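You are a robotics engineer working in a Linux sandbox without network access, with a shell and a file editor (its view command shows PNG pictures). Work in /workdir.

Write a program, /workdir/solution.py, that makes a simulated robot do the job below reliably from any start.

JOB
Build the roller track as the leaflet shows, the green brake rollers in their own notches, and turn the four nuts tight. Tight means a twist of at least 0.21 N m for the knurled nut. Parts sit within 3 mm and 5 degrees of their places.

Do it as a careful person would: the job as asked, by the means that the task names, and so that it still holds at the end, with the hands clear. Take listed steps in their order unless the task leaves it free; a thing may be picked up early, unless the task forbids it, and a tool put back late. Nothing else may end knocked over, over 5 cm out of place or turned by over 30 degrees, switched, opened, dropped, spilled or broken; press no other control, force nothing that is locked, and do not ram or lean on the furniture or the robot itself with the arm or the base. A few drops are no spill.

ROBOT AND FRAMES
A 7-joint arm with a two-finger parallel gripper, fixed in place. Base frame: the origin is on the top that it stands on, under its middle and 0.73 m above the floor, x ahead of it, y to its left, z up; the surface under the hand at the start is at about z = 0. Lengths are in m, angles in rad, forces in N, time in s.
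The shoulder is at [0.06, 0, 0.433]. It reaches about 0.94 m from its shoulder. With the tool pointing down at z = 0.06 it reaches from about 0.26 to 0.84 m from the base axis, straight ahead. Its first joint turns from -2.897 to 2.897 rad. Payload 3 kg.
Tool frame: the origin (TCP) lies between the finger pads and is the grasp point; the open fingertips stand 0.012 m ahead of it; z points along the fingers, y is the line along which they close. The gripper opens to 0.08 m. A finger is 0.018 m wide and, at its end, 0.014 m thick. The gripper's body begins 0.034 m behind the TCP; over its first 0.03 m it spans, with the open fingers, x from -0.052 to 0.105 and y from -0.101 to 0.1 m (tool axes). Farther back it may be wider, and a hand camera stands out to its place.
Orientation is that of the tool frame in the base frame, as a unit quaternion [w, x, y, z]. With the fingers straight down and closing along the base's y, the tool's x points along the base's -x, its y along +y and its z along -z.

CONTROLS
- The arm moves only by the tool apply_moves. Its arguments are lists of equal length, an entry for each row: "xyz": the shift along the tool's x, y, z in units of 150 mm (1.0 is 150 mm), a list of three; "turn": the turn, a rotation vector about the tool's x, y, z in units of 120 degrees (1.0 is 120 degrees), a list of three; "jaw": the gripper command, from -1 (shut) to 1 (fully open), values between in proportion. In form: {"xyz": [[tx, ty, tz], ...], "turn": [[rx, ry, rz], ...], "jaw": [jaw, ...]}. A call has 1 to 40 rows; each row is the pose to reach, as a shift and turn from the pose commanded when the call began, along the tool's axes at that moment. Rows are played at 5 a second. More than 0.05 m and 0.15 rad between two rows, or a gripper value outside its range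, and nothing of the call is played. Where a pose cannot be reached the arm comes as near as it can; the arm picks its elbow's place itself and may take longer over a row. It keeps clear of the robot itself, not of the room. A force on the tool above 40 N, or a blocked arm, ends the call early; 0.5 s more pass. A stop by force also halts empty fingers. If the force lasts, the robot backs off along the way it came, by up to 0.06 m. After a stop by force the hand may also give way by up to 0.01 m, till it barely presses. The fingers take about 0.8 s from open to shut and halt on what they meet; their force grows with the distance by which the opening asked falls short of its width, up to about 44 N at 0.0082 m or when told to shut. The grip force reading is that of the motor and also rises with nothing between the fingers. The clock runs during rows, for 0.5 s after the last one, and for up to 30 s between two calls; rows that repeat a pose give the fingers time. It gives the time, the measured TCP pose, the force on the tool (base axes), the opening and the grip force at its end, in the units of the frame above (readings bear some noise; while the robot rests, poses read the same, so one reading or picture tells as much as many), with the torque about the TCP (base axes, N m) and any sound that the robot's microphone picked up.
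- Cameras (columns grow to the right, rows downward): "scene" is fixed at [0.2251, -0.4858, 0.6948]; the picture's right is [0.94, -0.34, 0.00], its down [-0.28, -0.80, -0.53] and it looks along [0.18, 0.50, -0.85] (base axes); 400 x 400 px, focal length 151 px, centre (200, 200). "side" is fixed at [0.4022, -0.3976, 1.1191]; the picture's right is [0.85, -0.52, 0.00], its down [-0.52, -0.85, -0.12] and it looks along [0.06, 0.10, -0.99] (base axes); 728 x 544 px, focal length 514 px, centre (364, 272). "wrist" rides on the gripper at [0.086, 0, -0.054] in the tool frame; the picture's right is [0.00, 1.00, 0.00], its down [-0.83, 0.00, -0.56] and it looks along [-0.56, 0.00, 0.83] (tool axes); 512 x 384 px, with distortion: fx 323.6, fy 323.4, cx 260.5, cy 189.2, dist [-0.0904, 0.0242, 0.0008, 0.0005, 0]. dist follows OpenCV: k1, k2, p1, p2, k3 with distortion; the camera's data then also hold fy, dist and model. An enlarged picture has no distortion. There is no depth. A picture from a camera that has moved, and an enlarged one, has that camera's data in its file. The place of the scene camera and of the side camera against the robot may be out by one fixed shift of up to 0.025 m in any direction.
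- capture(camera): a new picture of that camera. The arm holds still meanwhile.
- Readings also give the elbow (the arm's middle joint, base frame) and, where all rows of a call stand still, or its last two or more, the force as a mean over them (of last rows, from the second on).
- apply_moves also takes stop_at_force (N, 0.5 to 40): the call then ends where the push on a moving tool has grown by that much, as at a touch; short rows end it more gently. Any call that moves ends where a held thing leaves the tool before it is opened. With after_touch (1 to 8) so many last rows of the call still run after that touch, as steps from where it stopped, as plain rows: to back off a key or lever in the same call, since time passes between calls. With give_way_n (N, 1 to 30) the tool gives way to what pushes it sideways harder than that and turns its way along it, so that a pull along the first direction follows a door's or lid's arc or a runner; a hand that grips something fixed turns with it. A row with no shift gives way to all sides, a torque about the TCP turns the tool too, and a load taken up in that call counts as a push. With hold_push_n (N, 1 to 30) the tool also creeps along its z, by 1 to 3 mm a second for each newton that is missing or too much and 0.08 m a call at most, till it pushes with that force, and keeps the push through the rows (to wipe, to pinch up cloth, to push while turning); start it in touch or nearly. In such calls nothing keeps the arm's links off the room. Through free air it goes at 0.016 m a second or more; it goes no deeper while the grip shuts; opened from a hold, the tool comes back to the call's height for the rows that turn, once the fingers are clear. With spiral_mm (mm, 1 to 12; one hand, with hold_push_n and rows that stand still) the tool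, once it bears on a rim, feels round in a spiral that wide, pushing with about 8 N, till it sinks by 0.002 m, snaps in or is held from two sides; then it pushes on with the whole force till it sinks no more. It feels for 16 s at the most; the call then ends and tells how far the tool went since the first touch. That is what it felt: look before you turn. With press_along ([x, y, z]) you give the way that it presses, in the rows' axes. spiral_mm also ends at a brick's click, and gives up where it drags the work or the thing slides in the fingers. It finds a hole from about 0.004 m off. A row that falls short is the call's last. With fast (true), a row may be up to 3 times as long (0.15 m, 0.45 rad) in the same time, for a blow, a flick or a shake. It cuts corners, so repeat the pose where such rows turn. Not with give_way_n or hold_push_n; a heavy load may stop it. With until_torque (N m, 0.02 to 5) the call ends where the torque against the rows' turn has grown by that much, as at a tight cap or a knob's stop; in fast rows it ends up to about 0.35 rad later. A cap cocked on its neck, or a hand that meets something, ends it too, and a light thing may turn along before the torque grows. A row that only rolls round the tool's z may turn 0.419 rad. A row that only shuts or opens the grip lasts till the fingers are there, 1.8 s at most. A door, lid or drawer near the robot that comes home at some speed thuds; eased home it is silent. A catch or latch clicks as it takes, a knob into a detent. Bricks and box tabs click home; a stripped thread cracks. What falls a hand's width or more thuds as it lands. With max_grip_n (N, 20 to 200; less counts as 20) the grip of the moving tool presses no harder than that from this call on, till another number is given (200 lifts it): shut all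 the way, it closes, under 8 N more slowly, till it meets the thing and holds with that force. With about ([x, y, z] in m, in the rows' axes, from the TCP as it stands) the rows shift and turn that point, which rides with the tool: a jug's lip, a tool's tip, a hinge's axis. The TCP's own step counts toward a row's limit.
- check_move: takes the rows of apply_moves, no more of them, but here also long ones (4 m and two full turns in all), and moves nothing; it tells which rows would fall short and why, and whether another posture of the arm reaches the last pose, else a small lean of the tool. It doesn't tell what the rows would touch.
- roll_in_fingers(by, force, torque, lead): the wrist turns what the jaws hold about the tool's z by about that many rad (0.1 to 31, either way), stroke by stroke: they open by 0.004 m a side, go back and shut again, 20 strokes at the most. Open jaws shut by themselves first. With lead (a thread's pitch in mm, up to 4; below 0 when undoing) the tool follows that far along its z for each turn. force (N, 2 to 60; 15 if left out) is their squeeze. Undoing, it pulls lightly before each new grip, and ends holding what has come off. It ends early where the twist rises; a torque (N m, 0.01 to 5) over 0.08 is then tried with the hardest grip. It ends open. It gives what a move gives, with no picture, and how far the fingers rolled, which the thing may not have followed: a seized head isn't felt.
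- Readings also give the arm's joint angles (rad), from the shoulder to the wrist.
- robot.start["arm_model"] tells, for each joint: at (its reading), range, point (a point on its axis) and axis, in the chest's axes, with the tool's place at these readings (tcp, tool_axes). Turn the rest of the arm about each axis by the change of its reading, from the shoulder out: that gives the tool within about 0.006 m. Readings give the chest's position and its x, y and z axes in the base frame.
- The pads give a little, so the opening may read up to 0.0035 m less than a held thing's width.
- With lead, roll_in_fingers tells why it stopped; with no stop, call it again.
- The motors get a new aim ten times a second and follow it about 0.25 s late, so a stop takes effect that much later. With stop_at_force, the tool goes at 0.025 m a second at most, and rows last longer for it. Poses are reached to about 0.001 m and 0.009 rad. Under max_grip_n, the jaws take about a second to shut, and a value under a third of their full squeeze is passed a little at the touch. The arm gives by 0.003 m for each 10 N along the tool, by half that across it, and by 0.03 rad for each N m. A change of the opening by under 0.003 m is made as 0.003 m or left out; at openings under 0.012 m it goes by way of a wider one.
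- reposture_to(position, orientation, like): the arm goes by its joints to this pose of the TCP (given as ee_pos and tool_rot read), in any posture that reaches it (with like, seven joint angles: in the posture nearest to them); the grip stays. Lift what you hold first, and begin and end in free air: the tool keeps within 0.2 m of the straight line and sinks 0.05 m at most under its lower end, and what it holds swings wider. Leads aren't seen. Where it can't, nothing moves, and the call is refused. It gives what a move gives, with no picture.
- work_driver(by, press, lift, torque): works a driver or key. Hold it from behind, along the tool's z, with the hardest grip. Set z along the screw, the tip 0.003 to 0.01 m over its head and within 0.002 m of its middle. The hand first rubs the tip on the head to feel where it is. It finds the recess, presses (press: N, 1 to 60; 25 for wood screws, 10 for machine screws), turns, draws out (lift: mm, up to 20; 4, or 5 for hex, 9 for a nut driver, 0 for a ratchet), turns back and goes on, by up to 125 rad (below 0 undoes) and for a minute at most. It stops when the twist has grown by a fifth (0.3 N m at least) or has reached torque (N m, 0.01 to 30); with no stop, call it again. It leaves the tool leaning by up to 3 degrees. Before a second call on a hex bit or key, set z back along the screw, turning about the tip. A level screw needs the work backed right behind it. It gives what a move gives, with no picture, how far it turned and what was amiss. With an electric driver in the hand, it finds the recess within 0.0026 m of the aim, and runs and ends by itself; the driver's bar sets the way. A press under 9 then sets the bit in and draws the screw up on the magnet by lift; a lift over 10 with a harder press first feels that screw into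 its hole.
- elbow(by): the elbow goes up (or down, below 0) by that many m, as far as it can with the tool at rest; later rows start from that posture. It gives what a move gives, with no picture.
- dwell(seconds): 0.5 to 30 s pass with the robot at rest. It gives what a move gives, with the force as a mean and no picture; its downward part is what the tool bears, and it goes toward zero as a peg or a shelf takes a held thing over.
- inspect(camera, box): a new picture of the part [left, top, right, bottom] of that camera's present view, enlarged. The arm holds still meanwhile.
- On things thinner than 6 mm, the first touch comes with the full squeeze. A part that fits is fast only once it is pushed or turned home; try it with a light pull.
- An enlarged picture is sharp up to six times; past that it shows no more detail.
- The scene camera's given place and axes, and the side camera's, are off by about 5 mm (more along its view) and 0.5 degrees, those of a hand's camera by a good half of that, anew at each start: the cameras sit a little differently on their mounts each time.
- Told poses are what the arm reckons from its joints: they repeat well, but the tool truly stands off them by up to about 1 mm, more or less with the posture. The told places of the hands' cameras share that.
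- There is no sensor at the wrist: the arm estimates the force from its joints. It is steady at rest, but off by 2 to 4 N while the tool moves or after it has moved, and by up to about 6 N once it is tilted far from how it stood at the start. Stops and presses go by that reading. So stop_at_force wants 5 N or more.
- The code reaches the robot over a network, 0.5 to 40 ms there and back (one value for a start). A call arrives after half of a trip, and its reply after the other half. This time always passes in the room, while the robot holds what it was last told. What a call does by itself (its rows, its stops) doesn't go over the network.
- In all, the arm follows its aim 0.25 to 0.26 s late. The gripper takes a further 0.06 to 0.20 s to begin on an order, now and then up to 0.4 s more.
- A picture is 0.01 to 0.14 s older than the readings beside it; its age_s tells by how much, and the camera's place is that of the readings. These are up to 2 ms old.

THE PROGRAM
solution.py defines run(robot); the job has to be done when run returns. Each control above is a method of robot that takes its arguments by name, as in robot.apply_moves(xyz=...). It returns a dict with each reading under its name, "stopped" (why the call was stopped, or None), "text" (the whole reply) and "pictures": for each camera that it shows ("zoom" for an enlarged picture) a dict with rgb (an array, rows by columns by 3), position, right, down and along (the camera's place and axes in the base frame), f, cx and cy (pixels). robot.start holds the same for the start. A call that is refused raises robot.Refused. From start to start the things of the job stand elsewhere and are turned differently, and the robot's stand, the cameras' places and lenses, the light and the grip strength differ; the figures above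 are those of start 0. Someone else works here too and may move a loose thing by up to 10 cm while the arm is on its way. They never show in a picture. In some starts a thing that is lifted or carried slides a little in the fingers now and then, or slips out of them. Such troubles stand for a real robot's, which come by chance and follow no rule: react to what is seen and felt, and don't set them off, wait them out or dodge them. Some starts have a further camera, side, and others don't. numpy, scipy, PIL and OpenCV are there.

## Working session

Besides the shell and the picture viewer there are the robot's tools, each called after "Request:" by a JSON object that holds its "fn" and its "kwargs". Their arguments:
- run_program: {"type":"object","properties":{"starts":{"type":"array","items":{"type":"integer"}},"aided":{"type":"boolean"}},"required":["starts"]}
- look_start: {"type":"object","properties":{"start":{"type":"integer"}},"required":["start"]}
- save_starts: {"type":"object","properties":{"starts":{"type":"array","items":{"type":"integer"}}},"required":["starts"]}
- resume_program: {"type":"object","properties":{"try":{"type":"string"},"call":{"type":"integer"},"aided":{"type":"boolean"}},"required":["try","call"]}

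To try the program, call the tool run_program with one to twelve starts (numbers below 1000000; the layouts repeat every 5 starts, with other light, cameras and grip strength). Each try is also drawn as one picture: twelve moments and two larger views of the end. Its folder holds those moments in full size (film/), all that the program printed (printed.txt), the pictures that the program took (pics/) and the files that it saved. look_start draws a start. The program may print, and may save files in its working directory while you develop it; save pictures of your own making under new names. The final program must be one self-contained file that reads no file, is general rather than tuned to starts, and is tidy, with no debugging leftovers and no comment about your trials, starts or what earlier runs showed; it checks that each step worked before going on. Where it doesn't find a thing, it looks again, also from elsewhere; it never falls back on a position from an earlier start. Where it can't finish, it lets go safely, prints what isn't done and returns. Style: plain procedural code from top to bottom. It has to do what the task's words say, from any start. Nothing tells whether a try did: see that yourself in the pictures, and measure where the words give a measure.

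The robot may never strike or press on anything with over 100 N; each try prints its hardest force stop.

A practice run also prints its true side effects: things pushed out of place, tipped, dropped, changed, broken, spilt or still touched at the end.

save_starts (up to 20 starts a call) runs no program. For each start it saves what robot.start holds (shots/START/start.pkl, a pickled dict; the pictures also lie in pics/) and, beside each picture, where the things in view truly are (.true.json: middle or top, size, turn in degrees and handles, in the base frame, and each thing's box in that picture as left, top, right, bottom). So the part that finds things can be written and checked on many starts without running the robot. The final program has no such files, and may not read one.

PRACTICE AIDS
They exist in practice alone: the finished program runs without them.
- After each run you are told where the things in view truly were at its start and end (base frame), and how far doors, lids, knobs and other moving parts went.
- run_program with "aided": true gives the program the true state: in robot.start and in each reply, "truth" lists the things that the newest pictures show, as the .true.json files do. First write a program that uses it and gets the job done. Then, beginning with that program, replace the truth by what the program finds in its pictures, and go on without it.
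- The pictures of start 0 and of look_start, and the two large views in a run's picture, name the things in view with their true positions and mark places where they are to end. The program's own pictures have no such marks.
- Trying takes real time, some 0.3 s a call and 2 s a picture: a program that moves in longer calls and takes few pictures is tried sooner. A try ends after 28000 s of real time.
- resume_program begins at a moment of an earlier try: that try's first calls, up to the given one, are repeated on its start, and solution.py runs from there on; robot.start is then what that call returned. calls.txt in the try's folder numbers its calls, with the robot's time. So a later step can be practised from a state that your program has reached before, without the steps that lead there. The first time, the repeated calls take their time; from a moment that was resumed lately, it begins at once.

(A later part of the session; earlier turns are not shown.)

Request:
{"fn": "run_program", "kwargs": {"starts": [78,80,81,85,86,87,89,90,91,92,94,95]}}

```text
start 78: the program ran to its end; ended at 1209 s after 828 calls; force stops 0; side effects: none; picture: runs/062_start78/film.png
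truly, at the start (base frame, m): steel roller middle [0.213, -0.208, 0.026], turned 0.0 degrees; steel roller middle [0.783, -0.208, 0.026], turned 0.0 degrees; steel roller middle [0.121, -0.208, 0.026], turned 0.0 degrees; green brake roller middle [0.829, -0.208, 0.026], turned 0.0 degrees; steel roller middle [0.737, -0.208, 0.026], turned 0.0 degrees; steel roller middle [0.075, -0.208, 0.026], turned 0.0 degrees; green brake roller middle [0.875, -0.208, 0.026], turned 0.0 degrees; steel roller middle [0.167, -0.208, 0.026], turned 0.0 degrees; end stop middle [-0.045, -0.25, 0.038], turned 0.0 degrees; guide rail middle [0.254, -0.381, 0.009], turned 9.0 degrees; guide rail middle [0.689, -0.389, 0.009], turned 13.0 degrees; knurled nut middle [0.02, -0.406, 0.009], turned -85.0 degrees; knurled nut middle [-0.005, -0.29, 0.009], turned -92.0 degrees; knurled nut middle [0.023, -0.207, 0.009], turned -111.0 degrees; knurled nut middle [0.009, -0.142, 0.009], turned -52.0 degrees
truly, at the end (base frame, m): steel roller middle [0.483, -0.205, 0.036], turned 0.0 degrees; steel roller middle [0.525, -0.205, 0.036], turned 0.0 degrees; steel roller middle [0.357, -0.204, 0.036], turned 0.0 degrees; green brake roller middle [0.568, -0.205, 0.036], turned 0.0 degrees; steel roller middle [0.609, -0.204, 0.036], turned 0.0 degrees; steel roller middle [0.315, -0.205, 0.036], turned 0.0 degrees; green brake roller middle [0.441, -0.206, 0.037], turned 0.0 degrees; steel roller middle [0.399, -0.204, 0.037], turned 0.0 degrees; end stop middle [0.639, -0.206, 0.048], turned 0.0 degrees; guide rail middle [0.475, -0.286, 0.054], turned 0.0 degrees; guide rail middle [0.475, -0.124, 0.054], turned 0.0 degrees; knurled nut middle [0.289, -0.286, 0.071], turned -104.0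 degrees; knurled nut middle [0.289, -0.124, 0.071], turned -57.0 degrees; knurled nut middle [0.661, -0.286, 0.071], turned -81.0 degrees; knurled nut middle [0.661, -0.124, 0.071], turned 32.0 degrees; track leaflet middle [0.399, 0.074, 0.133], turned 8.0 degrees
525 pick nut, [24.1, -205.9, 8.7, 55.3, 0.0, 0.0],  -> False
534 search nut, [24.1, -205.9, 8.7, 55.3, 0.0, 0.0]) -> ([2.7, -249.0, 9.1, 51.3, 0.9,
686 set_down  -> [568.1, -417.1, 8.0, 13.0, -0.
694 search nut, [568.1, -417.1, 8.0, 13.0, -0.0, 0.4] -> ([568.0, -416.6, 8.2, 0.0, 0.0
The track is built and its nuts are tight.
clock 1208.8 calls 828 views 87 real 1628 j5 (1.796, 246)

start 80: the program ran to its end; ended at 1207 s after 851 calls; force stops 0; side effects: none; picture: runs/062_start80/film.png
truly, at the start (base frame, m): steel roller middle [0.213, -0.208, 0.026], turned 0.0 degrees; steel roller middle [0.783, -0.208, 0.026], turned 0.0 degrees; steel roller middle [0.121, -0.208, 0.026], turned 0.0 degrees; green brake roller middle [0.829, -0.208, 0.026], turned 0.0 degrees; steel roller middle [0.737, -0.208, 0.026], turned 0.0 degrees; steel roller middle [0.075, -0.208, 0.026], turned 0.0 degrees; green brake roller middle [0.875, -0.208, 0.026], turned 0.0 degrees; steel roller middle [0.167, -0.208, 0.026], turned 0.0 degrees; end stop middle [-0.045, -0.25, 0.038], turned 0.0 degrees; guide rail middle [0.331, -0.405, 0.009], turned 6.0 degrees; guide rail middle [0.637, -0.343, 0.009], turned -1.0 degrees; knurled nut middle [-0.02, -0.379, 0.009], turned -91.0 degrees; knurled nut middle [0.08, -0.354, 0.009], turned -57.0 degrees; knurled nut middle [0.024, -0.289, 0.009], turned -117.0 degrees; knurled nut middle [0.006, -0.226, 0.009], turned -89.0 degrees; track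 leaflet middle [0.439, 0.022, 0.133], turned -1.0 degrees
truly, at the end (base frame, m): steel roller middle [0.484, -0.204, 0.036], turned 0.0 degrees; steel roller middle [0.525, -0.205, 0.036], turned 0.0 degrees; steel roller middle [0.358, -0.205, 0.036], turned 0.0 degrees; green brake roller middle [0.568, -0.205, 0.036], turned 0.0 degrees; steel roller middle [0.609, -0.205, 0.036], turned 0.0 degrees; steel roller middle [0.315, -0.204, 0.036], turned 0.0 degrees; green brake roller middle [0.441, -0.206, 0.037], turned 0.0 degrees; steel roller middle [0.399, -0.204, 0.036], turned 0.0 degrees; end stop middle [0.639, -0.205, 0.048], turned 0.0 degrees; guide rail middle [0.475, -0.286, 0.054], turned 0.0 degrees; guide rail middle [0.475, -0.125, 0.054], turned 0.0 degrees; knurled nut middle [0.661, -0.286, 0.071], turned -95.0 degrees; knurled nut middle [0.289, -0.286, 0.071], turned -62.0 degrees; knurled nut middle [0.289, -0.124, 0.071], turned -101.0 degrees; knurled nut middle [0.661, -0.124, 0.071], turned -57.0 degrees; track leaflet middle [0.439, 0.022, 0.133], turned -1.0 degrees
The track is built and its nuts are tight.
clock 1206.5 calls 851 views 75 real 1616 j5 (1.78, 239)

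start 81: the program ran to its end; ended at 1198 s after 819 calls; force stops 0; side effects: none; picture: runs/062_start81/film.png
truly, at the start (base frame, m): steel roller middle [0.213, -0.208, 0.026], turned 0.0 degrees; steel roller middle [0.783, -0.208, 0.026], turned 0.0 degrees; steel roller middle [0.121, -0.208, 0.026], turned 0.0 degrees; green brake roller middle [0.829, -0.208, 0.026], turned 0.0 degrees; steel roller middle [0.737, -0.208, 0.026], turned 0.0 degrees; steel roller middle [0.075, -0.208, 0.026], turned 0.0 degrees; green brake roller middle [0.875, -0.208, 0.026], turned 0.0 degrees; steel roller middle [0.167, -0.208, 0.026], turned 0.0 degrees; end stop middle [-0.045, -0.25, 0.038], turned 0.0 degrees; guide rail middle [0.377, -0.415, 0.009], turned 1.0 degrees; guide rail middle [0.644, -0.357, 0.009], turned 5.0 degrees; knurled nut middle [0.155, -0.348, 0.009], turned -115.0 degrees; knurled nut middle [0.067, -0.37, 0.009], turned -63.0 degrees; knurled nut middle [0.021, -0.286, 0.009], turned -83.0 degrees; knurled nut middle [-0.002, -0.151, 0.009], turned -66.0 degrees; track leaflet middle [0.419, 0.027, 0.133], turned -5.0 degrees
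truly, at the end (base frame, m): steel roller middle [0.483, -0.206, 0.037], turned 0.0 degrees; steel roller middle [0.526, -0.206, 0.036], turned 0.0 degrees; steel roller middle [0.358, -0.204, 0.036], turned 0.0 degrees; green brake roller middle [0.567, -0.206, 0.036], turned 0.0 degrees; steel roller middle [0.608, -0.205, 0.036], turned 0.0 degrees; steel roller middle [0.315, -0.205, 0.036], turned 0.0 degrees; green brake roller middle [0.441, -0.205, 0.036], turned 0.0 degrees; steel roller middle [0.4, -0.205, 0.036], turned 0.0 degrees; end stop middle [0.639, -0.205, 0.048], turned 0.0 degrees; guide rail middle [0.475, -0.286, 0.054], turned 0.0 degrees; guide rail middle [0.474, -0.123, 0.054], turned 0.0 degrees; knurled nut middle [0.289, -0.286, 0.071], turned -128.0 degrees; knurled nut middle [0.289, -0.124, 0.071], turned -73.0 degrees; knurled nut middle [0.661, -0.286, 0.071], turned -75.0 degrees; knurled nut middle [0.661, -0.124, 0.071], turned -170.0 degrees; track leaflet middle [0.419, 0.029, 0.133], turned -5.0 degrees
85 DROP steel roller [0.7821, -0.2091, 0.0623]
87 pick steel roller, [782.3, -208.9, 25.4, 90.0,  -> False
96 search steel roller, [782.3, -208.9, 25.4, 90.0,  -> ([782.9, -209.8, 26.3, 90.1, -
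672 set_down  -> [381.2, -415.0, 8.4, 1.2, 0.5,
680 search nut, [381.2, -415.0, 8.4, 1.2, 0.5, 0.2]) -> ([381.0, -414.5, 8.7, 70.1, -3
The track is built and its nuts are tight.
clock 1198.0 calls 819 views 86 real 1576 j5 (1.775, 253)

start 85: the program ran to its end; ended at 1135 s after 748 calls; force stops 1, the hardest at 40 N; side effects: none; picture: runs/062_start85/film.png
truly, at the start (base frame, m): steel roller middle [0.213, -0.208, 0.026], turned 0.0 degrees; steel roller middle [0.783, -0.208, 0.026], turned 0.0 degrees; steel roller middle [0.121, -0.208, 0.026], turned 0.0 degrees; green brake roller middle [0.829, -0.208, 0.026], turned 0.0 degrees; steel roller middle [0.737, -0.208, 0.026], turned 0.0 degrees; steel roller middle [0.075, -0.208, 0.026], turned 0.0 degrees; green brake roller middle [0.875, -0.208, 0.026], turned 0.0 degrees; steel roller middle [0.167, -0.208, 0.026], turned 0.0 degrees; end stop middle [-0.045, -0.25, 0.038], turned 0.0 degrees; guide rail middle [0.331, -0.405, 0.009], turned 6.0 degrees; guide rail middle [0.638, -0.342, 0.009], turned -1.0 degrees; knurled nut middle [-0.02, -0.379, 0.009], turned -91.0 degrees; knurled nut middle [0.08, -0.353, 0.009], turned -57.0 degrees; knurled nut middle [0.024, -0.289, 0.009], turned -117.0 degrees; knurled nut middle [0.006, -0.226, 0.009], turned -89.0 degrees; track leaflet middle [0.439, 0.022, 0.133], turned -1.0 degrees
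truly, at the end (base frame, m): steel roller middle [0.484, -0.205, 0.037], turned 0.0 degrees; steel roller middle [0.526, -0.204, 0.036], turned 0.0 degrees; steel roller middle [0.358, -0.207, 0.037], turned 0.0 degrees; green brake roller middle [0.568, -0.207, 0.036], turned 0.0 degrees; steel roller middle [0.61, -0.206, 0.036], turned 0.0 degrees; steel roller middle [0.316, -0.205, 0.036], turned 0.0 degrees; green brake roller middle [0.442, -0.205, 0.036], turned 0.0 degrees; steel roller middle [0.4, -0.205, 0.037], turned 0.0 degrees; end stop middle [0.639, -0.206, 0.048], turned 0.0 degrees; guide rail middle [0.475, -0.286, 0.054], turned 0.0 degrees; guide rail middle [0.475, -0.123, 0.054], turned 0.0 degrees; knurled nut middle [0.661, -0.286, 0.071], turned -108.0 degrees; knurled nut middle [0.289, -0.286, 0.071], turned -73.0 degrees; knurled nut middle [0.289, -0.124, 0.071], turned -108.0 degrees; knurled nut middle [0.661, -0.124, 0.071], turned -75.0 degrees; track leaflet middle [0.439, 0.022, 0.133], turned -1.0 degrees
491 feel_in nut, 0.0855) -> None
The track is built and its nuts are tight.
clock 1135.4 calls 748 views 73 real 1579 j5 (1.766, 212)

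start 86: the program ran to its end; ended at 1214 s after 842 calls; force stops 0; side effects: none; picture: runs/062_start86/film.png
truly, at the start (base frame, m): steel roller middle [0.213, -0.208, 0.026], turned 0.0 degrees; steel roller middle [0.783, -0.208, 0.026], turned 0.0 degrees; steel roller middle [0.121, -0.208, 0.026], turned 0.0 degrees; green brake roller middle [0.829, -0.208, 0.026], turned 0.0 degrees; steel roller middle [0.737, -0.208, 0.026], turned 0.0 degrees; steel roller middle [0.075, -0.208, 0.026], turned 0.0 degrees; green brake roller middle [0.875, -0.208, 0.026], turned 0.0 degrees; steel roller middle [0.167, -0.208, 0.026], turned 0.0 degrees; end stop middle [-0.045, -0.25, 0.038], turned 0.0 degrees; guide rail middle [0.377, -0.415, 0.009], turned 1.0 degrees; guide rail middle [0.644, -0.357, 0.009], turned 5.0 degrees; knurled nut middle [0.155, -0.348, 0.009], turned -115.0 degrees; knurled nut middle [0.067, -0.37, 0.009], turned -63.0 degrees; knurled nut middle [0.021, -0.286, 0.009], turned -83.0 degrees; knurled nut middle [-0.002, -0.151, 0.009], turned -66.0 degrees; track leaflet middle [0.419, 0.028, 0.133], turned -5.0 degrees
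truly, at the end (base frame, m): steel roller middle [0.484, -0.205, 0.037], turned 0.0 degrees; steel roller middle [0.525, -0.204, 0.036], turned 0.0 degrees; steel roller middle [0.357, -0.206, 0.036], turned 0.0 degrees; green brake roller middle [0.568, -0.204, 0.036], turned 0.0 degrees; steel roller middle [0.61, -0.205, 0.036], turned 0.0 degrees; steel roller middle [0.315, -0.204, 0.036], turned 0.0 degrees; green brake roller middle [0.442, -0.206, 0.036], turned 0.0 degrees; steel roller middle [0.399, -0.204, 0.036], turned 0.0 degrees; end stop middle [0.639, -0.206, 0.048], turned 0.0 degrees; guide rail middle [0.475, -0.287, 0.054], turned 0.0 degrees; guide rail middle [0.476, -0.123, 0.054], turned 0.0 degrees; knurled nut middle [0.289, -0.286, 0.071], turned -125.0 degrees; knurled nut middle [0.289, -0.124, 0.071], turned -70.0 degrees; knurled nut middle [0.661, -0.286, 0.071], turned -78.0 degrees; knurled nut middle [0.661, -0.124, 0.071], turned -169.0 degrees; track leaflet middle [0.419, 0.028, 0.133], turned -5.0 degrees
667 set_down  -> [382.2, -413.0, 9.0, 1.4, -0.3
675 search nut, [382.2, -413.0, 9.0, 1.4, -0.3, -0.1] -> ([382.5, -412.5, 8.1, 162.7, -
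The track is built and its nuts are tight.
clock 1214.4 calls 842 views 78 real 1665 j5 (1.785, 244)

start 87: the program ran to its end; ended at 1769 s after 1326 calls; force stops 0; side effects: none; picture: runs/062_start87/film.png
truly, at the start (base frame, m): steel roller middle [0.213, -0.208, 0.026], turned 0.0 degrees; steel roller middle [0.783, -0.208, 0.026], turned 0.0 degrees; steel roller middle [0.121, -0.208, 0.026], turned 0.0 degrees; green brake roller middle [0.829, -0.208, 0.026], turned 0.0 degrees; steel roller middle [0.737, -0.208, 0.026], turned 0.0 degrees; steel roller middle [0.075, -0.208, 0.026], turned 0.0 degrees; green brake roller middle [0.875, -0.208, 0.026], turned 0.0 degrees; steel roller middle [0.167, -0.208, 0.026], turned 0.0 degrees; end stop middle [-0.045, -0.25, 0.038], turned 0.0 degrees; guide rail middle [0.256, -0.392, 0.009], turned 13.0 degrees; guide rail middle [0.726, -0.342, 0.009], turned -2.0 degrees; knurled nut middle [0.018, -0.32, 0.009], turned -85.0 degrees; knurled nut middle [0.015, -0.374, 0.009], turned -110.0 degrees; knurled nut middle [0.015, -0.255, 0.009], turned -73.0 degrees; knurled nut middle [0.011, -0.156, 0.009], turned -111.0 degrees
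truly, at the end (base frame, m): steel roller middle [0.483, -0.205, 0.036], turned 0.0 degrees; steel roller middle [0.525, -0.205, 0.036], turned 0.0 degrees; steel roller middle [0.358, -0.204, 0.036], turned 180.0 degrees; green brake roller middle [0.567, -0.205, 0.036], turned 0.0 degrees; steel roller middle [0.609, -0.205, 0.036], turned 0.0 degrees; steel roller middle [0.315, -0.205, 0.036], turned 0.0 degrees; green brake roller middle [0.442, -0.204, 0.036], turned 0.0 degrees; steel roller middle [0.399, -0.204, 0.037], turned 0.0 degrees; end stop middle [0.639, -0.205, 0.048], turned 0.0 degrees; guide rail middle [0.474, -0.286, 0.054], turned 0.0 degrees; guide rail middle [0.475, -0.125, 0.054], turned 0.0 degrees; knurled nut middle [0.289, -0.124, 0.071], turned -103.0 degrees; knurled nut middle [0.289, -0.286, 0.071], turned -102.0 degrees; knurled nut middle [0.661, -0.286, 0.071], turned -66.0 degrees; knurled nut middle [0.661, -0.124, 0.071], turned 168.0 degrees; track leaflet middle [0.572, 0.057, 0.133], turned -5.0 degrees
241 DROP steel roller [0.175, -0.2259, 0.1128]
241 insert [-117.5, 0.0, 36.0, 90.0, 0.0, 0.0]) -> False
251 search steel roller, [173.8, -226.0, 109.1, 90.2, -> ([121.1, -230.9, 32.2, 89.2, 1
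365 DROP nut [0.1556, -0.3283, 0.107]
365 insert [-186.0, -81.0, 78.0, 0.0, 0.0, 0.0]) -> False
375 search nut, [155.6, -328.2, 100.0, 77.9, 0.4, 0.3 -> ([100.8, -344.7, 8.8, -0.0, -0
995 set_down  -> [264.0, -388.3, 10.3, 13.6, -0
1004 search nut, [264.0, -388.3, 10.3, 13.6, -0.1, -0. -> ([266.7, -387.3, 8.7, 97.1, -2
The track is built and its nuts are tight.
clock 1768.8 calls 1326 views 90 real 2426 j5 (1.834, 258)

start 89: the program ran to its end; ended at 1177 s after 808 calls; force stops 1, the hardest at 40 N; side effects: none; picture: runs/062_start89/film.png
truly, at the start (base frame, m): steel roller middle [0.213, -0.208, 0.026], turned 0.0 degrees; steel roller middle [0.783, -0.208, 0.026], turned 0.0 degrees; steel roller middle [0.121, -0.208, 0.026], turned 0.0 degrees; green brake roller middle [0.829, -0.208, 0.026], turned 0.0 degrees; steel roller middle [0.737, -0.208, 0.026], turned 0.0 degrees; steel roller middle [0.075, -0.208, 0.026], turned 0.0 degrees; green brake roller middle [0.875, -0.208, 0.026], turned 0.0 degrees; steel roller middle [0.167, -0.208, 0.026], turned 0.0 degrees; end stop middle [-0.045, -0.25, 0.038], turned 0.0 degrees; guide rail middle [0.321, -0.403, 0.009], turned 2.0 degrees; guide rail middle [0.726, -0.335, 0.009], turned 4.0 degrees; knurled nut middle [0.011, -0.324, 0.009], turned -121.0 degrees; knurled nut middle [0.101, -0.341, 0.009], turned -99.0 degrees; knurled nut middle [0.024, -0.266, 0.009], turned -79.0 degrees; knurled nut middle [0.008, -0.17, 0.009], turned -89.0 degrees; track leaflet middle [0.53, 0.041, 0.133], turned -9.0 degrees
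truly, at the end (base frame, m): steel roller middle [0.484, -0.204, 0.036], turned 0.0 degrees; steel roller middle [0.525, -0.204, 0.037], turned 0.0 degrees; steel roller middle [0.357, -0.205, 0.037], turned 0.0 degrees; green brake roller middle [0.567, -0.205, 0.036], turned 0.0 degrees; steel roller middle [0.609, -0.205, 0.036], turned 0.0 degrees; steel roller middle [0.316, -0.204, 0.036], turned 0.0 degrees; green brake roller middle [0.441, -0.205, 0.036], turned 0.0 degrees; steel roller middle [0.4, -0.205, 0.036], turned 0.0 degrees; end stop middle [0.639, -0.205, 0.048], turned 0.0 degrees; guide rail middle [0.475, -0.286, 0.054], turned 0.0 degrees; guide rail middle [0.475, -0.124, 0.054], turned 0.0 degrees; knurled nut middle [0.289, -0.124, 0.071], turned -137.0 degrees; knurled nut middle [0.289, -0.286, 0.071], turned -111.0 degrees; knurled nut middle [0.661, -0.286, 0.071], turned -57.0 degrees; knurled nut middle [0.661, -0.124, 0.071], turned -172.0 degrees; track leaflet middle [0.53, 0.041, 0.133], turned -9.0 degrees
665 set_down  -> [264.0, -405.3, 8.7, 2.4, 0.1,
674 search nut, [264.0, -405.3, 8.7, 2.4, 0.1, -0.0]) -> ([265.4, -404.9, 8.5, 99.7, -3
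The track is built and its nuts are tight.
clock 1176.5 calls 808 views 81 real 1565 j5 (1.789, 246)

start 90: the program ran to its end; ended at 1207 s after 780 calls; force stops 0; side effects: none; picture: runs/062_start90/film.png
truly, at the start (base frame, m): steel roller middle [0.213, -0.208, 0.026], turned 0.0 degrees; steel roller middle [0.783, -0.208, 0.026], turned 0.0 degrees; steel roller middle [0.121, -0.208, 0.026], turned 0.0 degrees; green brake roller middle [0.829, -0.208, 0.026], turned 0.0 degrees; steel roller middle [0.737, -0.208, 0.026], turned 0.0 degrees; steel roller middle [0.075, -0.208, 0.026], turned 0.0 degrees; green brake roller middle [0.875, -0.208, 0.026], turned 0.0 degrees; steel roller middle [0.167, -0.208, 0.026], turned 0.0 degrees; end stop middle [-0.045, -0.25, 0.038], turned 0.0 degrees; guide rail middle [0.331, -0.405, 0.009], turned 6.0 degrees; guide rail middle [0.637, -0.343, 0.009], turned -1.0 degrees; knurled nut middle [-0.02, -0.379, 0.009], turned -91.0 degrees; knurled nut middle [0.08, -0.354, 0.009], turned -57.0 degrees; knurled nut middle [0.024, -0.289, 0.009], turned -117.0 degrees; knurled nut middle [0.006, -0.226, 0.009], turned -89.0 degrees; track leaflet middle [0.439, 0.022, 0.133], turned -1.0 degrees
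truly, at the end (base frame, m): steel roller middle [0.483, -0.204, 0.036], turned 0.0 degrees; steel roller middle [0.526, -0.204, 0.036], turned 0.0 degrees; steel roller middle [0.357, -0.206, 0.037], turned 0.0 degrees; green brake roller middle [0.568, -0.205, 0.036], turned 0.0 degrees; steel roller middle [0.609, -0.205, 0.036], turned 0.0 degrees; steel roller middle [0.316, -0.204, 0.036], turned 0.0 degrees; green brake roller middle [0.441, -0.207, 0.036], turned 0.0 degrees; steel roller middle [0.399, -0.205, 0.036], turned 0.0 degrees; end stop middle [0.639, -0.204, 0.048], turned 0.0 degrees; guide rail middle [0.475, -0.286, 0.054], turned 0.0 degrees; guide rail middle [0.475, -0.124, 0.054], turned 0.0 degrees; knurled nut middle [0.661, -0.286, 0.071], turned -102.0 degrees; knurled nut middle [0.289, -0.286, 0.071], turned -54.0 degrees; knurled nut middle [0.289, -0.124, 0.071], turned -102.0 degrees; knurled nut middle [0.661, -0.124, 0.071], turned -57.0 degrees; track leaflet middle [0.439, 0.022, 0.133], turned -1.0 degrees
297 DROP rail [0.3658, -0.3794, 0.1132]
297 insert [0.0, -81.0, 54.0, 0.0, 0.0, 0.0]) -> False
306 search rail, [365.8, -379.5, 104.5, 4.2, 0.3, -0. -> ([327.3, -366.4, 10.3, 6.1, -0
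657 feel_in nut, 0.0851) -> None
The track is built and its nuts are tight.
clock 1207.2 calls 780 views 80 real 1605 j5 (1.768, 214)

start 91: the program ran to its end; ended at 1198 s after 813 calls; force stops 0; side effects: none; picture: runs/062_start91/film.png
truly, at the start (base frame, m): steel roller middle [0.213, -0.208, 0.026], turned 0.0 degrees; steel roller middle [0.783, -0.208, 0.026], turned 0.0 degrees; steel roller middle [0.121, -0.208, 0.026], turned 0.0 degrees; green brake roller middle [0.829, -0.208, 0.026], turned 0.0 degrees; steel roller middle [0.737, -0.208, 0.026], turned 0.0 degrees; steel roller middle [0.075, -0.208, 0.026], turned 0.0 degrees; green brake roller middle [0.875, -0.208, 0.026], turned 0.0 degrees; steel roller middle [0.167, -0.208, 0.026], turned 0.0 degrees; end stop middle [-0.045, -0.25, 0.038], turned 0.0 degrees; guide rail middle [0.377, -0.415, 0.009], turned 1.0 degrees; guide rail middle [0.644, -0.357, 0.009], turned 5.0 degrees; knurled nut middle [0.155, -0.348, 0.009], turned -115.0 degrees; knurled nut middle [0.067, -0.37, 0.009], turned -63.0 degrees; knurled nut middle [0.021, -0.286, 0.009], turned -83.0 degrees; knurled nut middle [-0.002, -0.151, 0.009], turned -66.0 degrees; track leaflet middle [0.419, 0.027, 0.133], turned -5.0 degrees
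truly, at the end (base frame, m): steel roller middle [0.483, -0.204, 0.037], turned 0.0 degrees; steel roller middle [0.525, -0.205, 0.036], turned 0.0 degrees; steel roller middle [0.358, -0.204, 0.036], turned 0.0 degrees; green brake roller middle [0.567, -0.205, 0.036], turned 0.0 degrees; steel roller middle [0.61, -0.204, 0.036], turned 0.0 degrees; steel roller middle [0.315, -0.205, 0.036], turned 0.0 degrees; green brake roller middle [0.442, -0.205, 0.036], turned 0.0 degrees; steel roller middle [0.4, -0.204, 0.036], turned 0.0 degrees; end stop middle [0.639, -0.205, 0.048], turned 0.0 degrees; guide rail middle [0.474, -0.287, 0.054], turned 0.0 degrees; guide rail middle [0.475, -0.125, 0.054], turned 0.0 degrees; knurled nut middle [0.289, -0.286, 0.071], turned -115.0 degrees; knurled nut middle [0.289, -0.124, 0.071], turned -63.0 degrees; knurled nut middle [0.661, -0.286, 0.071], turned -49.0 degrees; knurled nut middle [0.661, -0.124, 0.071], turned -160.0 degrees; track leaflet middle [0.419, 0.027, 0.133], turned -5.0 degrees
643 set_down  -> [382.4, -414.5, 8.5, 1.5, 0.1,
651 search nut, [382.4, -414.5, 8.5, 1.5, 0.1, -0.0]) -> ([381.8, -414.3, 8.7, 98.2, -1
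The track is built and its nuts are tight.
clock 1197.7 calls 813 views 77 real 1571 j5 (1.772, 219)

start 92: the program ran to its end; ended at 1203 s after 833 calls; force stops 0; side effects: none; picture: runs/062_start92/film.png
truly, at the start (base frame, m): steel roller middle [0.213, -0.208, 0.026], turned 0.0 degrees; steel roller middle [0.783, -0.208, 0.026], turned 0.0 degrees; steel roller middle [0.121, -0.208, 0.026], turned 0.0 degrees; green brake roller middle [0.829, -0.208, 0.026], turned 0.0 degrees; steel roller middle [0.737, -0.208, 0.026], turned 0.0 degrees; steel roller middle [0.075, -0.208, 0.026], turned 0.0 degrees; green brake roller middle [0.875, -0.208, 0.026], turned 0.0 degrees; steel roller middle [0.167, -0.208, 0.026], turned 0.0 degrees; end stop middle [-0.045, -0.25, 0.038], turned 0.0 degrees; guide rail middle [0.256, -0.392, 0.009], turned 13.0 degrees; guide rail middle [0.726, -0.342, 0.009], turned -2.0 degrees; knurled nut middle [0.018, -0.32, 0.009], turned -85.0 degrees; knurled nut middle [0.015, -0.374, 0.009], turned -110.0 degrees; knurled nut middle [0.015, -0.255, 0.009], turned -73.0 degrees; knurled nut middle [0.011, -0.156, 0.009], turned -111.0 degrees; track leaflet middle [0.572, 0.057, 0.133], turned -5.0 degrees
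truly, at the end (base frame, m): steel roller middle [0.483, -0.205, 0.036], turned 0.0 degrees; steel roller middle [0.526, -0.204, 0.036], turned 0.0 degrees; steel roller middle [0.358, -0.204, 0.036], turned 0.0 degrees; green brake roller middle [0.567, -0.204, 0.036], turned 0.0 degrees; steel roller middle [0.609, -0.204, 0.036], turned 0.0 degrees; steel roller middle [0.315, -0.203, 0.036], turned 0.0 degrees; green brake roller middle [0.441, -0.205, 0.037], turned 0.0 degrees; steel roller middle [0.4, -0.203, 0.036], turned 0.0 degrees; end stop middle [0.639, -0.204, 0.048], turned 0.0 degrees; guide rail middle [0.474, -0.287, 0.054], turned 0.0 degrees; guide rail middle [0.474, -0.124, 0.054], turned 0.0 degrees; knurled nut middle [0.289, -0.124, 0.071], turned -103.0 degrees; knurled nut middle [0.289, -0.286, 0.071], turned -116.0 degrees; knurled nut middle [0.661, -0.286, 0.071], turned -74.0 degrees; knurled nut middle [0.661, -0.124, 0.071], turned 167.0 degrees; track leaflet middle [0.572, 0.057, 0.133], turned -5.0 degrees
348 feel_in nut, 0.0848) -> None
663 set_down  -> [259.5, -389.7, 9.4, 13.4, 0.2
672 search nut, [259.5, -389.7, 9.4, 13.4, 0.2, 0.1]) -> ([259.7, -388.8, 8.1, 64.9, -3
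The track is built and its nuts are tight.
clock 1202.8 calls 833 views 79 real 1600 j5 (1.765, 234)

start 94: the program ran to its end; ended at 1395 s after 1023 calls; force stops 0; side effects: none; picture: runs/062_start94/film.png
truly, at the start (base frame, m): steel roller middle [0.213, -0.208, 0.026], turned 0.0 degrees; steel roller middle [0.783, -0.208, 0.026], turned 0.0 degrees; steel roller middle [0.121, -0.208, 0.026], turned 0.0 degrees; green brake roller middle [0.829, -0.208, 0.026], turned 0.0 degrees; steel roller middle [0.737, -0.208, 0.026], turned 0.0 degrees; steel roller middle [0.075, -0.208, 0.026], turned 0.0 degrees; green brake roller middle [0.875, -0.208, 0.026], turned 0.0 degrees; steel roller middle [0.167, -0.208, 0.026], turned 0.0 degrees; end stop middle [-0.045, -0.25, 0.038], turned 0.0 degrees; guide rail middle [0.321, -0.403, 0.009], turned 2.0 degrees; guide rail middle [0.726, -0.335, 0.009], turned 4.0 degrees; knurled nut middle [0.011, -0.324, 0.009], turned -121.0 degrees; knurled nut middle [0.101, -0.341, 0.009], turned -99.0 degrees; knurled nut middle [0.024, -0.266, 0.009], turned -79.0 degrees; knurled nut middle [0.008, -0.17, 0.009], turned -89.0 degrees; track leaflet middle [0.53, 0.041, 0.133], turned -9.0 degrees
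truly, at the end (base frame, m): steel roller middle [0.484, -0.205, 0.036], turned 0.0 degrees; steel roller middle [0.526, -0.205, 0.036], turned 0.0 degrees; steel roller middle [0.358, -0.205, 0.036], turned 0.0 degrees; green brake roller middle [0.567, -0.203, 0.036], turned 0.0 degrees; steel roller middle [0.609, -0.205, 0.036], turned 0.0 degrees; steel roller middle [0.316, -0.205, 0.036], turned 0.0 degrees; green brake roller middle [0.441, -0.204, 0.036], turned 0.0 degrees; steel roller middle [0.399, -0.204, 0.036], turned 0.0 degrees; end stop middle [0.639, -0.206, 0.048], turned 0.0 degrees; guide rail middle [0.474, -0.286, 0.054], turned 0.0 degrees; guide rail middle [0.474, -0.123, 0.054], turned 0.0 degrees; knurled nut middle [0.289, -0.124, 0.071], turned -132.0 degrees; knurled nut middle [0.289, -0.286, 0.071], turned -102.0 degrees; knurled nut middle [0.661, -0.286, 0.071], turned -43.0 degrees; knurled nut middle [0.661, -0.124, 0.071], turned 18.0 degrees; track leaflet middle [0.53, 0.041, 0.133], turned -9.0 degrees
793 pick nut, [9.3, -169.2, 8.7, 52.2, 0.0, 0.0], ( -> False
803 search nut, [9.3, -169.2, 8.7, 52.2, 0.0, 0.0]) -> ([-57.4, -134.7, 9.6, 84.8, 0.
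855 set_down  -> [191.8, -406.3, 8.3, 2.6, 0.2,
863 search nut, [191.8, -406.3, 8.3, 2.6, 0.2, -0.0]) -> ([190.9, -405.7, 8.6, 0.0, 0.3
The track is built and its nuts are tight.
clock 1395.0 calls 1023 views 86 real 1989 j5 (1.408, 869)

start 95: the program ran to its end; ended at 1121 s after 778 calls; force stops 0; side effects: none; picture: runs/062_start95/film.png
truly, at the start (base frame, m): steel roller middle [0.213, -0.208, 0.026], turned 0.0 degrees; steel roller middle [0.783, -0.208, 0.026], turned 0.0 degrees; steel roller middle [0.121, -0.208, 0.026], turned 0.0 degrees; green brake roller middle [0.829, -0.208, 0.026], turned 0.0 degrees; steel roller middle [0.737, -0.208, 0.026], turned 0.0 degrees; steel roller middle [0.075, -0.208, 0.026], turned 0.0 degrees; green brake roller middle [0.875, -0.208, 0.026], turned 0.0 degrees; steel roller middle [0.167, -0.208, 0.026], turned 0.0 degrees; end stop middle [-0.045, -0.25, 0.038], turned 0.0 degrees; guide rail middle [0.331, -0.405, 0.009], turned 6.0 degrees; guide rail middle [0.637, -0.343, 0.009], turned -1.0 degrees; knurled nut middle [-0.02, -0.379, 0.009], turned -91.0 degrees; knurled nut middle [0.08, -0.354, 0.009], turned -57.0 degrees; knurled nut middle [0.024, -0.289, 0.009], turned -117.0 degrees; knurled nut middle [0.006, -0.226, 0.009], turned -89.0 degrees
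truly, at the end (base frame, m): steel roller middle [0.483, -0.204, 0.037], turned 0.0 degrees; steel roller middle [0.525, -0.205, 0.037], turned 0.0 degrees; steel roller middle [0.357, -0.206, 0.036], turned 0.0 degrees; green brake roller middle [0.567, -0.204, 0.036], turned 0.0 degrees; steel roller middle [0.61, -0.205, 0.036], turned 0.0 degrees; steel roller middle [0.315, -0.204, 0.036], turned 0.0 degrees; green brake roller middle [0.441, -0.205, 0.036], turned 0.0 degrees; steel roller middle [0.4, -0.205, 0.036], turned 0.0 degrees; end stop middle [0.639, -0.205, 0.048], turned 0.0 degrees; guide rail middle [0.475, -0.287, 0.054], turned 0.0 degrees; guide rail middle [0.475, -0.123, 0.054], turned 0.0 degrees; knurled nut middle [0.661, -0.286, 0.071], turned -98.0 degrees; knurled nut middle [0.289, -0.286, 0.071], turned -63.0 degrees; knurled nut middle [0.289, -0.124, 0.071], turned -97.0 degrees; knurled nut middle [0.661, -0.124, 0.071], turned -65.0 degrees; track leaflet middle [0.439, 0.022, 0.133], turned -1.0 degrees
The track is built and its nuts are tight.
clock 1120.8 calls 778 views 75 real 1554 j5 (1.759, 237)
```

```bash
cd /workdir; cat lg; ls runs/062_start87 | head -20; grep -vE ' (move|travel|look|settle|jaws|spin|centred) ' runs/062_start87/log.txt | awk '$1>=360' | cut -c1-170 | head -120
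```

```text
#!/bin/bash
# lg run from to [width]
awk -v a=$2 -v b=$3 '{n=substr($0,2,4)+0; if (substr($0,1,1)=="[" && n>=a && n<=b) print}' /workdir/runs/$1*/log.txt | sed -e 's/, /,/g' -e 's/the force on the tool changed.*/TOUCH/' -e "s/{'stop_at_force': \([0-9]*\)}/s\1/" -e 's/  */ /g' -e "s/ q $//" | cut -c1-${4:-170}
calls.txt
film
film.png
log.txt
pics
printed.txt
s0027.state
s0047.state
s0072.state
s0095.state
s0117.state
s0210.state
s0230.state
s0271.state
s0291.state
s0313.state
s0333.state
s0354.state
s0533.state
s0732.state
[   0    0.0]  find_frame ()
[   1    0.0]   view 1 scene
[   2    3.6]   . apply 15  [477.7, -196.5, 379.1, 90.2, 25.7, -0.0] w 0.0799 F [0.0, 0.5, -3.7] M -0.01 G 0.1 q [-0.5, -0.2, 0.2, 2.5, -0.6, 0.8, -1.5]  
[   3    3.6]   view 2 wrist
[   3    3.6]   fit ((view2), frame, [476.5, -199.6, 0.0, 180.0, 0.0, 0.0]) -> ([476.5, -202.4, 0.5, -179.8, 0.0, 0.0], 0.8758)
[   4    8.2]   . apply 20  [540.7, -188.3, 239.6, -42.1, 17.4, -0.2] w 0.0799 F [0.9, -0.4, -1.6] M 0.04 G 0.1 q [-0.6, 0.3, 0.2, 2.1, 0.0, 1.0, 0.3]  
[   5    8.2]   view 3 wrist
[   6   10.4]   . apply 8  [377.4, -203.2, 174.6, 0.3, -0.2, -0.2] w 0.0799 F [1.5, -0.8, -1.4] M 0.02 G 0.1 q [-0.8, 0.1, 0.2, 2.8, -0.1, 0.2, -0.5]  
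[   7   10.4]   view 4 wrist
[   8   13.8]   . apply 14  [576.9, -240.3, 157.9, 90.2, 0.0, -0.2] w 0.0799 F [0.0, -0.4, -0.5] M -0.03 G 0.1 q [-0.9, 0.6, 0.4, 2.1, -0.4, 0.5, -1.7]  
[   9   13.8]   view 5 wrist
[  10   16.1]   . apply 9  [367.1, -240.3, 158.7, 90.2, -0.0, 0.2] w 0.0799 F [-0.2, 1.6, -0.9] M -0.01 G 0.0 q [-1.2, 0.2, 0.4, 2.7, -0.4, 0.2, -1.9]  
[  11   17.2]   . repos 0 {'position': [0.3671, -0.2403, 0.1587], 'orientation': [0.001, 0.708, -0.706, -0.001], 'like': [-0.762, np.float64(0.21356728927156973), 0, 2.71
[  12   17.2]   view 6 wrist
[  12   17.2]   <- calibrate ([474.7, -204.7, 0.0, 180.0, 0.0, 0.0], 0.7408)
[  12   17.2]   <- calibrate ([474.6, -204.7, 0.0, -0.0, 0.0, 0.0], 0.8765)
[  12   17.2]   <- calibrate ([474.6, -204.7, 0.0, -0.0, 0.0, 0.0], 0.8802)
[  12   17.2]  <- find_frame True
[  12   17.2]  read_leaflet ()
[  13   20.8]   . apply 11  [474.7, -124.4, 414.0, 90.2, -0.1, 0.1] w 0.0799 F [-0.4, -0.4, -3.0] M 0.01 G 0.0 q [-0.8, -0.4, 0.5, 2.5, 0.2, 1.0, -2.0]  
[  14   20.8]   view 7 wrist
[  15   20.8]   view 8 wrist
[  15   20.8]   <- read_drawing None
[  16   20.8]   view 9 wrist
[  16   20.8]   <- read_drawing (1, 4)
[  16   20.8]  <- read_leaflet (1, 4)
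[  16   20.8]  survey ()
[  17   24.0]   . apply 13  [805.4, -278.9, 308.9, 90.5, 25.8, 0.3] w 0.0799 F [-2.2, 1.7, -1.8] M 0.14 G 0.1 q [-0.5, 0.9, 0.3, 1.1, -0.8, 1.2, -1.5]  
[  18   24.0]   view 10 wrist
[  18   24.0]   stock (view10, (steel roller, green roller, end stop, rail, nut)) steel [784, -204, 24, 92]; green [875, -208, 26, 90]; green [829, -209, 26, 90]; rail [7
[  19   28.6]   . apply 12  [474.2, -265.2, 358.6, 89.9, 26.0, -0.5] w 0.0799 F [-0.3, 1.5, -3.5] M -0.12 G 0.2 q [-0.8, -0.1, 0.3, 2.5, -0.6, 0.6, -1.6]  
[  20   28.6]   view 11 wrist
[  20   28.6]   stock (view11, (steel roller, green roller, end stop, rail, nut)) steel [784, -204, 24, 92]; green [875, -208, 26, 90]; green [829, -209, 26, 90]; rail [7
[  21   33.0]   . apply 12  [174.3, -354.8, 219.6, 90.0, 0.1, 0.2] w 0.0799 F [1.2, 1.3, -0.1] M 0.13 G 0.0 q [-1.0, -0.1, -0.3, 2.8, -0.1, 0.4, -2.8]  
[  22   33.0]   view 12 wrist
[  22   33.0]   stock (view12, (steel roller, green roller, end stop, rail, nut)) steel [784, -204, 24, 92]; green [875, -208, 26, 90]; green [829, -209, 26, 90]; rail [7
[  23   36.6]   . apply 7  [15.3, -406.0, 218.9, 90.2, -0.1, 0.1] w 0.0799 F [1.6, 0.8, -2.0] M -0.17 G 0.0 q [-1.1, 0.0, -0.5, 2.7, 0.1, 0.4, -3.3]  
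[  24   38.1]   . repos 0 {'position': [0.0153, -0.406, 0.2189], 'orientation': [0.0, 0.708, -0.706, -0.001], 'like': [-1.669, np.float64(0.034142727630879006), 0, 2.7, 0
[  25   38.1]   view 13 wrist
[  25   38.1]   stock (view13, (steel roller, green roller, end stop, rail, nut)) steel [784, -204, 24, 92]; green [875, -208, 26, 90]; green [829, -209, 26, 90]; rail [7
[  26   46.0]   . apply 26  [816.6, -219.5, 151.2, 89.7, -0.1, 0.2] w 0.0799 F [-0.5, 1.5, -2.7] M -0.13 G 0.1 q [-0.3, 1.2, 0.1, 0.9, -0.1, 1.1, -1.8]  
[  27   46.0]   view 14 wrist
[  27   46.0]   stock (view14, (steel roller, green roller)) steel [213, -206, 26, 90]; steel [167, -206, 26, 90]; steel [75, -207, 26, 90]; steel [122, -206, 26, 90]; st
[  27   46.0]  <- survey None
[  27   46.0]  install (, steel roller, [133.7, 0.0, 36.0, 90.0, 0.0, 0.0])
[  27   46.0]   locate (, steel roller, [736.0, -205.5, 22.1, 89.9, -0.8, 0.0])
[  28   48.8]    . apply 4  [775.6, -246.1, 148.4, 90.2, 0.2, -0.5] w 0.0799 F [1.3, 0.9, -2.6] M 0.02 G 0.1 q   
[  29   48.8]    view 15 wrist
[  29   48.8]    stock (view15, (steel roller)) steel [213, -206, 26, 90]; steel [167, -206, 26, 90]; steel [75, -207, 26, 90]; steel [122, -206, 26, 90]; steel [782, -20
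[  29   48.8]   <- locate ([735.8, -208.4, 26.3, 90.2, -0.3, -0.0], (view15))
[  29   48.8]   pick (, steel roller, [735.8, -208.4, 26.3, 90.2, -0.3, -0.0], (view15))
[  30   48.8]    handiest [735.8, -208.5, 30.3, 90.2, -0.3, -0.0] 0.033
[  31   51.2]    . apply 5  [736.1, -208.6, 66.1, 90.2, -0.5, 0.2] w 0.0799 F [1.1, 0.2, -2.3] M 0.01 G 0.0 q [-0.4, 1.1, 0.1, 1.4, -0.1, 0.7, -1.8]  
[  32   51.2]    view 16 wrist
[  32   51.2]    fit ((view16), steel roller, [735.8, -208.4, 26.0, 90.2, 0.0, 0.0]) -> ([736.4, -208.4, 26.0, 90.0, 0.0, 0.0], 0.7371)
[  33   52.4]    . apply 1  [736.0, -208.6, 65.6, 90.2, -0.6, 0.2] w 0.0326 F [0.7, -0.3, -2.8] M -0.04 G 0.1 q   
[  34   53.1]    . apply 1  [736.4, -209.1, 60.0, 90.2, 0.1, -0.1] w 0.0326 F [0.9, 0.0, -1.0] M 0.22 G 0.1 q   
[  35   53.9]    . apply 1  [736.6, -207.7, 59.5, 90.2, 0.0, -0.2] w 0.0326 F [0.8, 0.4, -1.0] M 0.17 G 0.0 q   
[  36   54.6]    . apply 1  [736.5, -208.7, 60.9, 90.2, 0.0, -0.2] w 0.0326 F [0.4, 2.1, -1.4] M 0.04 G 0.2 q   
[  37   56.7]    . apply 8 {'stop_at_force': 9} [736.2, -208.6, 29.6, 90.2, 0.1, -0.1] w 0.0326 F [1.0, 0.3, -2.3] M 0.23 G 0.0 q [-0.4, 1.1, 0.1, 1.4, -0.2, 0.7, -1.8]  
[  38   57.6]    . apply 1  [736.2, -208.6, 29.5, 89.6, 0.1, -0.1] w 0.0252 F [2.7, 0.5, -1.0] M 0.29 G 22.9 q   
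[  39   58.6]    . apply 2  [735.5, -208.3, 61.9, 89.6, 0.0, 0.0] w 0.0252 F [0.8, 1.2, -3.4] M -0.11 G 23.1 q   
[  39   58.6]   <- pick True
[  39   58.6]   insert (, [133.7, 0.0, 36.0, 90.0, 0.0, 0.0])
[  40   60.6]    . apply 7  [609.1, -205.3, 112.1, 90.2, -0.0, 0.3] w 0.0252 F [1.0, -0.2, -3.6] M -0.08 G 22.5 q [-0.5, 0.7, 0.1, 2.0, -0.2, 0.5, -1.8]  
[  41   60.6]    view 17 wrist
[  41   60.6]     held [609.1, -205.1, 108.6, 90.2, -0.1, 0.3] in [0.2, 0.0, -3.5, 0.0, -0.1, 0.0]
[  41   60.6]     fit ((view17), frame, [474.6, -204.7, 0.0, -0.0, 0.0, 0.0]) -> ([474.6, -204.8, 0.0, -0.0, 0.0, 0.0], 0.9673)
[  41   60.6]    <- aim [608.3, -205.0, 39.5, -90.0, -0.1, -180.0]
[  42   63.8]    . apply 12 {'stop_at_force': 15} [608.4, -204.5, 56.1, 90.2, 0.1, -0.1] w 0.0252 F [0.1, -0.3, -5.5] M 0.17 G 22.8 q [-0.5, 0.8, 0.1, 2.0, -0.2, 0.4, -1.
[  43   68.3]    . apply 24 {'stop_at_force': 9} [608.8, -205.4, 39.8, 90.2, 0.1, -0.1] w 0.0252 F [1.0, -0.6, -0.8] M 0.03 G 22.5 q [-0.5, 0.8, 0.1, 2.0, -0.2, 0.3, -1.8
[  43   68.3]   <- insert True
[  44   69.3]   . apply 1  [608.9, -205.5, 39.8, 90.2, 0.1, -0.1] w 0.0303 F [1.4, -0.5, -1.0] M 0.03 G 0.0 q   
[  45   70.2]   . apply 2  [608.9, -205.0, 70.0, 90.2, 0.2, -0.2] w 0.0303 F [1.9, 0.7, -3.4] M -0.21 G 0.0 q   
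[  46   71.5]   . apply 1  [608.8, -205.0, 69.8, 90.2, 0.1, -0.1] w 0.0799 F [1.8, 0.8, -3.5] M -0.21 G 0.0 q   
[  46   71.5]   sits_right (, steel roller, [133.7, 0.0, 36.0, 90.0, 0.0, 0.0])
[  47   71.5]    view 18 wrist
[  47   71.5]    fit ((view18), steel roller, [608.3, -204.7, 36.0, 90.0, 0.0, 0.0]) -> ([608.8, -205.2, 37.1, 90.2, -0.3, -0.0], 0.845)
[  47   71.5]   <- sits_right True
[  47   71.5]  <- install True
[  47   71.5]  install (, green roller, [91.8, 0.0, 36.0, 90.0, 0.0, 0.0])
[  47   71.5]   locate (, green roller, [828.8, -206.3, 25.6, 90.2, -0.4, -0.0])
[  48   74.2]    . apply 10  [814.4, -229.3, 151.9, 90.2, 0.1, -0.1] w 0.0799 F [0.2, 1.0, -1.8] M -0.1 G 0.1 q [-0.4, 1.2, 0.1, 0.9, -0.2, 1.1, -1.8]  
[  49   74.2]    view 19 wrist
[  49   74.2]    stock (view19, (green roller)) green [875, -208, 26, 90]; green [829, -208, 26, 90]
[  49   74.2]   <- locate ([828.9, -208.2, 25.8, 90.1, -0.2, -0.0], (view19))
[  49   74.2]   pick (, green roller, [828.9, -208.2, 25.8, 90.1, -0.2, -0.0], (view19))
[  50   74.2]     check 6 would fall short: row 5, 6 (row 5: the arm is stretched; short by 0.009 m and 0.0 rad; no clear posture reaches the last pose from here)
[  51   74.2]     check 6 would fall short: row 5, 6 (row 5: the arm is stretched; short by 0.008 m and 0.0 rad; no clear posture reaches the last pose from here)
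[  52   74.2]     check 28 would fall short: row 25, 26, 27, 28 (row 25: joint 2, 7 at its end (1 is at the shoulder); short by 0.001 m and 0.995 rad; no clear posture re
[  53   74.2]     check 28 would fall short: row 25, 26, 27, 28 (row 25: joint 2, 7 at its end (1 is at the shoulder); short by 0.001 m and 0.995 rad; no clear posture re
[  54   74.2]     check 6 would fall short: row 5, 6 (row 5: the arm is stretched; short by 0.006 m and 0.0 rad; no clear posture reaches the last pose from here)
[  55   74.2]     check 6 would fall short: row 5, 6 (row 5: the arm is stretched; short by 0.034 m and 0.0 rad; no clear posture reaches the last pose from here)
[  56   74.2]    handiest [828.4, -208.3, 33.8, 90.1, -0.2, -6.9] 0.03
[  57   76.8]    . apply 5  [823.6, -209.2, 68.7, 90.1, -0.1, -6.9] w 0.0799 F [1.1, -0.5, 0.6] M 0.07 G 0.0 q [-0.4, 1.3, 0.2, 0.9, -0.2, 0.8, -1.8]  
[  58   77.6]    . elbow 0 {'by': 0.1} [823.4, -209.2, 68.6, 90.1, -0.1, -6.9] w 0.0799 F [1.5, -1.0, -0.1] M 0.05 G 0.1 q [-0.4, 1.3, 0.2, 0.9, -0.2, 0.8, -1.8]  
[  59   77.6]    view 20 wrist
[  59   77.6]    fit ((view20), green roller, [828.9, -208.2, 26.0, 90.1, 0.0, 0.0]) -> ([828.4, -208.3, 26.0, 90.0, 0.0, 0.0], 0.7041)
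[  60   79.1]    . apply 1  [823.4, -209.2, 68.6, 90.1, -0.2, -6.8] w 0.0303 F [1.5, -0.9, -0.1] M 0.05 G 0.0 q   
[  61   79.8]    . apply 1  [824.1, -207.9, 64.2, 90.1, -0.1, -6.9] w 0.0303 F [0.1, -1.4, -0.5] M -0.07 G 0.0 q   
[  62   82.1]    . apply 9 {'stop_at_force': 9} [829.3, -208.7, 30.0, 90.1, -0.1, -6.9] w 0.0303 F [0.0, 0.1, -1.8] M 0.0 G 0.1 q [-0.3, 1.5, 0.2, 0.6, -0.2, 0.9, -1.8]  
[  63   83.0]    . apply 1  [828.9, -208.7, 29.7, 90.1, -0.2, -6.8] w 0.0252 F [-2.2, 0.6, -0.8] M -0.11 G 22.3 q   
[  64   84.1]    . apply 2  [826.2, -208.3, 61.0, 90.1, -0.1, -6.9] w 0.0252 F [2.6, 0.6, -2.3] M 0.03 G 23.2 q   
[  64   84.1]   <- pick True
[  64   84.1]   insert (, [91.8, 0.0, 36.0, 90.0, 0.0, 0.0])
[  65   86.8]    . apply 11  [566.8, -204.4, 112.7, 90.2, -0.2, 0.2] w 0.0252 F [2.3, 1.2, -3.7] M 0.1 G 22.9 q [-0.5, 0.6, 0.1, 2.2, -0.2, 0.4, -1.8]  
[  66   86.8]    view 21 wrist
[  66   86.8]     held [566.8, -204.0, 109.1, 90.2, -0.0, 0.2] in [0.4, 0.0, -3.6, 0.0, 0.2, 0.0]
[  66   86.8]     fit ((view21), frame, [474.6, -204.7, 0.0, -0.0, 0.0, 0.0]) -> ([474.5, -204.8, 0.0, -0.0, 0.0, 0.0], 0.9531)
[  66   86.8]    <- aim [566.4, -205.2, 39.6, -90.0, 0.2, 180.0]
[  67   90.0]    . apply 12 {'stop_at_force': 15} [566.8, -205.5, 56.8, 89.8, -0.1, -0.2] w 0.0252 F [0.5, 0.5, -2.2] M 0.02 G 22.7 q [-0.5, 0.7, 0.1, 2.1, -0.2, 0.3, -1.
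[  68   94.9]    . apply 25 {'stop_at_force': 9} [566.8, -205.9, 40.3, 89.8, -0.1, -0.1] w 0.0252 F [1.8, 0.4, 0.1] M 0.01 G 23.4 q [-0.5, 0.8, 0.1, 2.1, -0.2, 0.3, -1.8]
[  68   94.9]   <- insert True
[  69   95.8]   . apply 1  [566.8, -205.9, 40.2, 89.8, -0.1, -0.1] w 0.0303 F [-0.1, -0.4, -0.6] M 0.03 G 0.0 q   
[  70   96.7]   . apply 2  [566.0, -205.8, 70.2, 89.7, -0.1, -0.2] w 0.0303 F [0.5, -0.3, -1.6] M -0.15 G 0.1 q   
[  71   98.2]   . apply 1  [566.4, -205.7, 70.5, 89.7, -0.1, -0.2] w 0.0799 F [1.1, -0.3, -1.0] M -0.12 G 0.1 q   
[  71   98.2]   sits_right (, green roller, [91.8, 0.0, 36.0, 90.0, 0.0, 0.0])
[  72   98.2]    view 22 wrist
[  72   98.2]    fit ((view22), green roller, [566.5, -204.7, 36.0, 90.0, 0.0, 0.0]) -> ([566.2, -205.3, 36.4, 89.8, -0.7, 0.0], 0.9074)
[  72   98.2]   <- sits_right True
```

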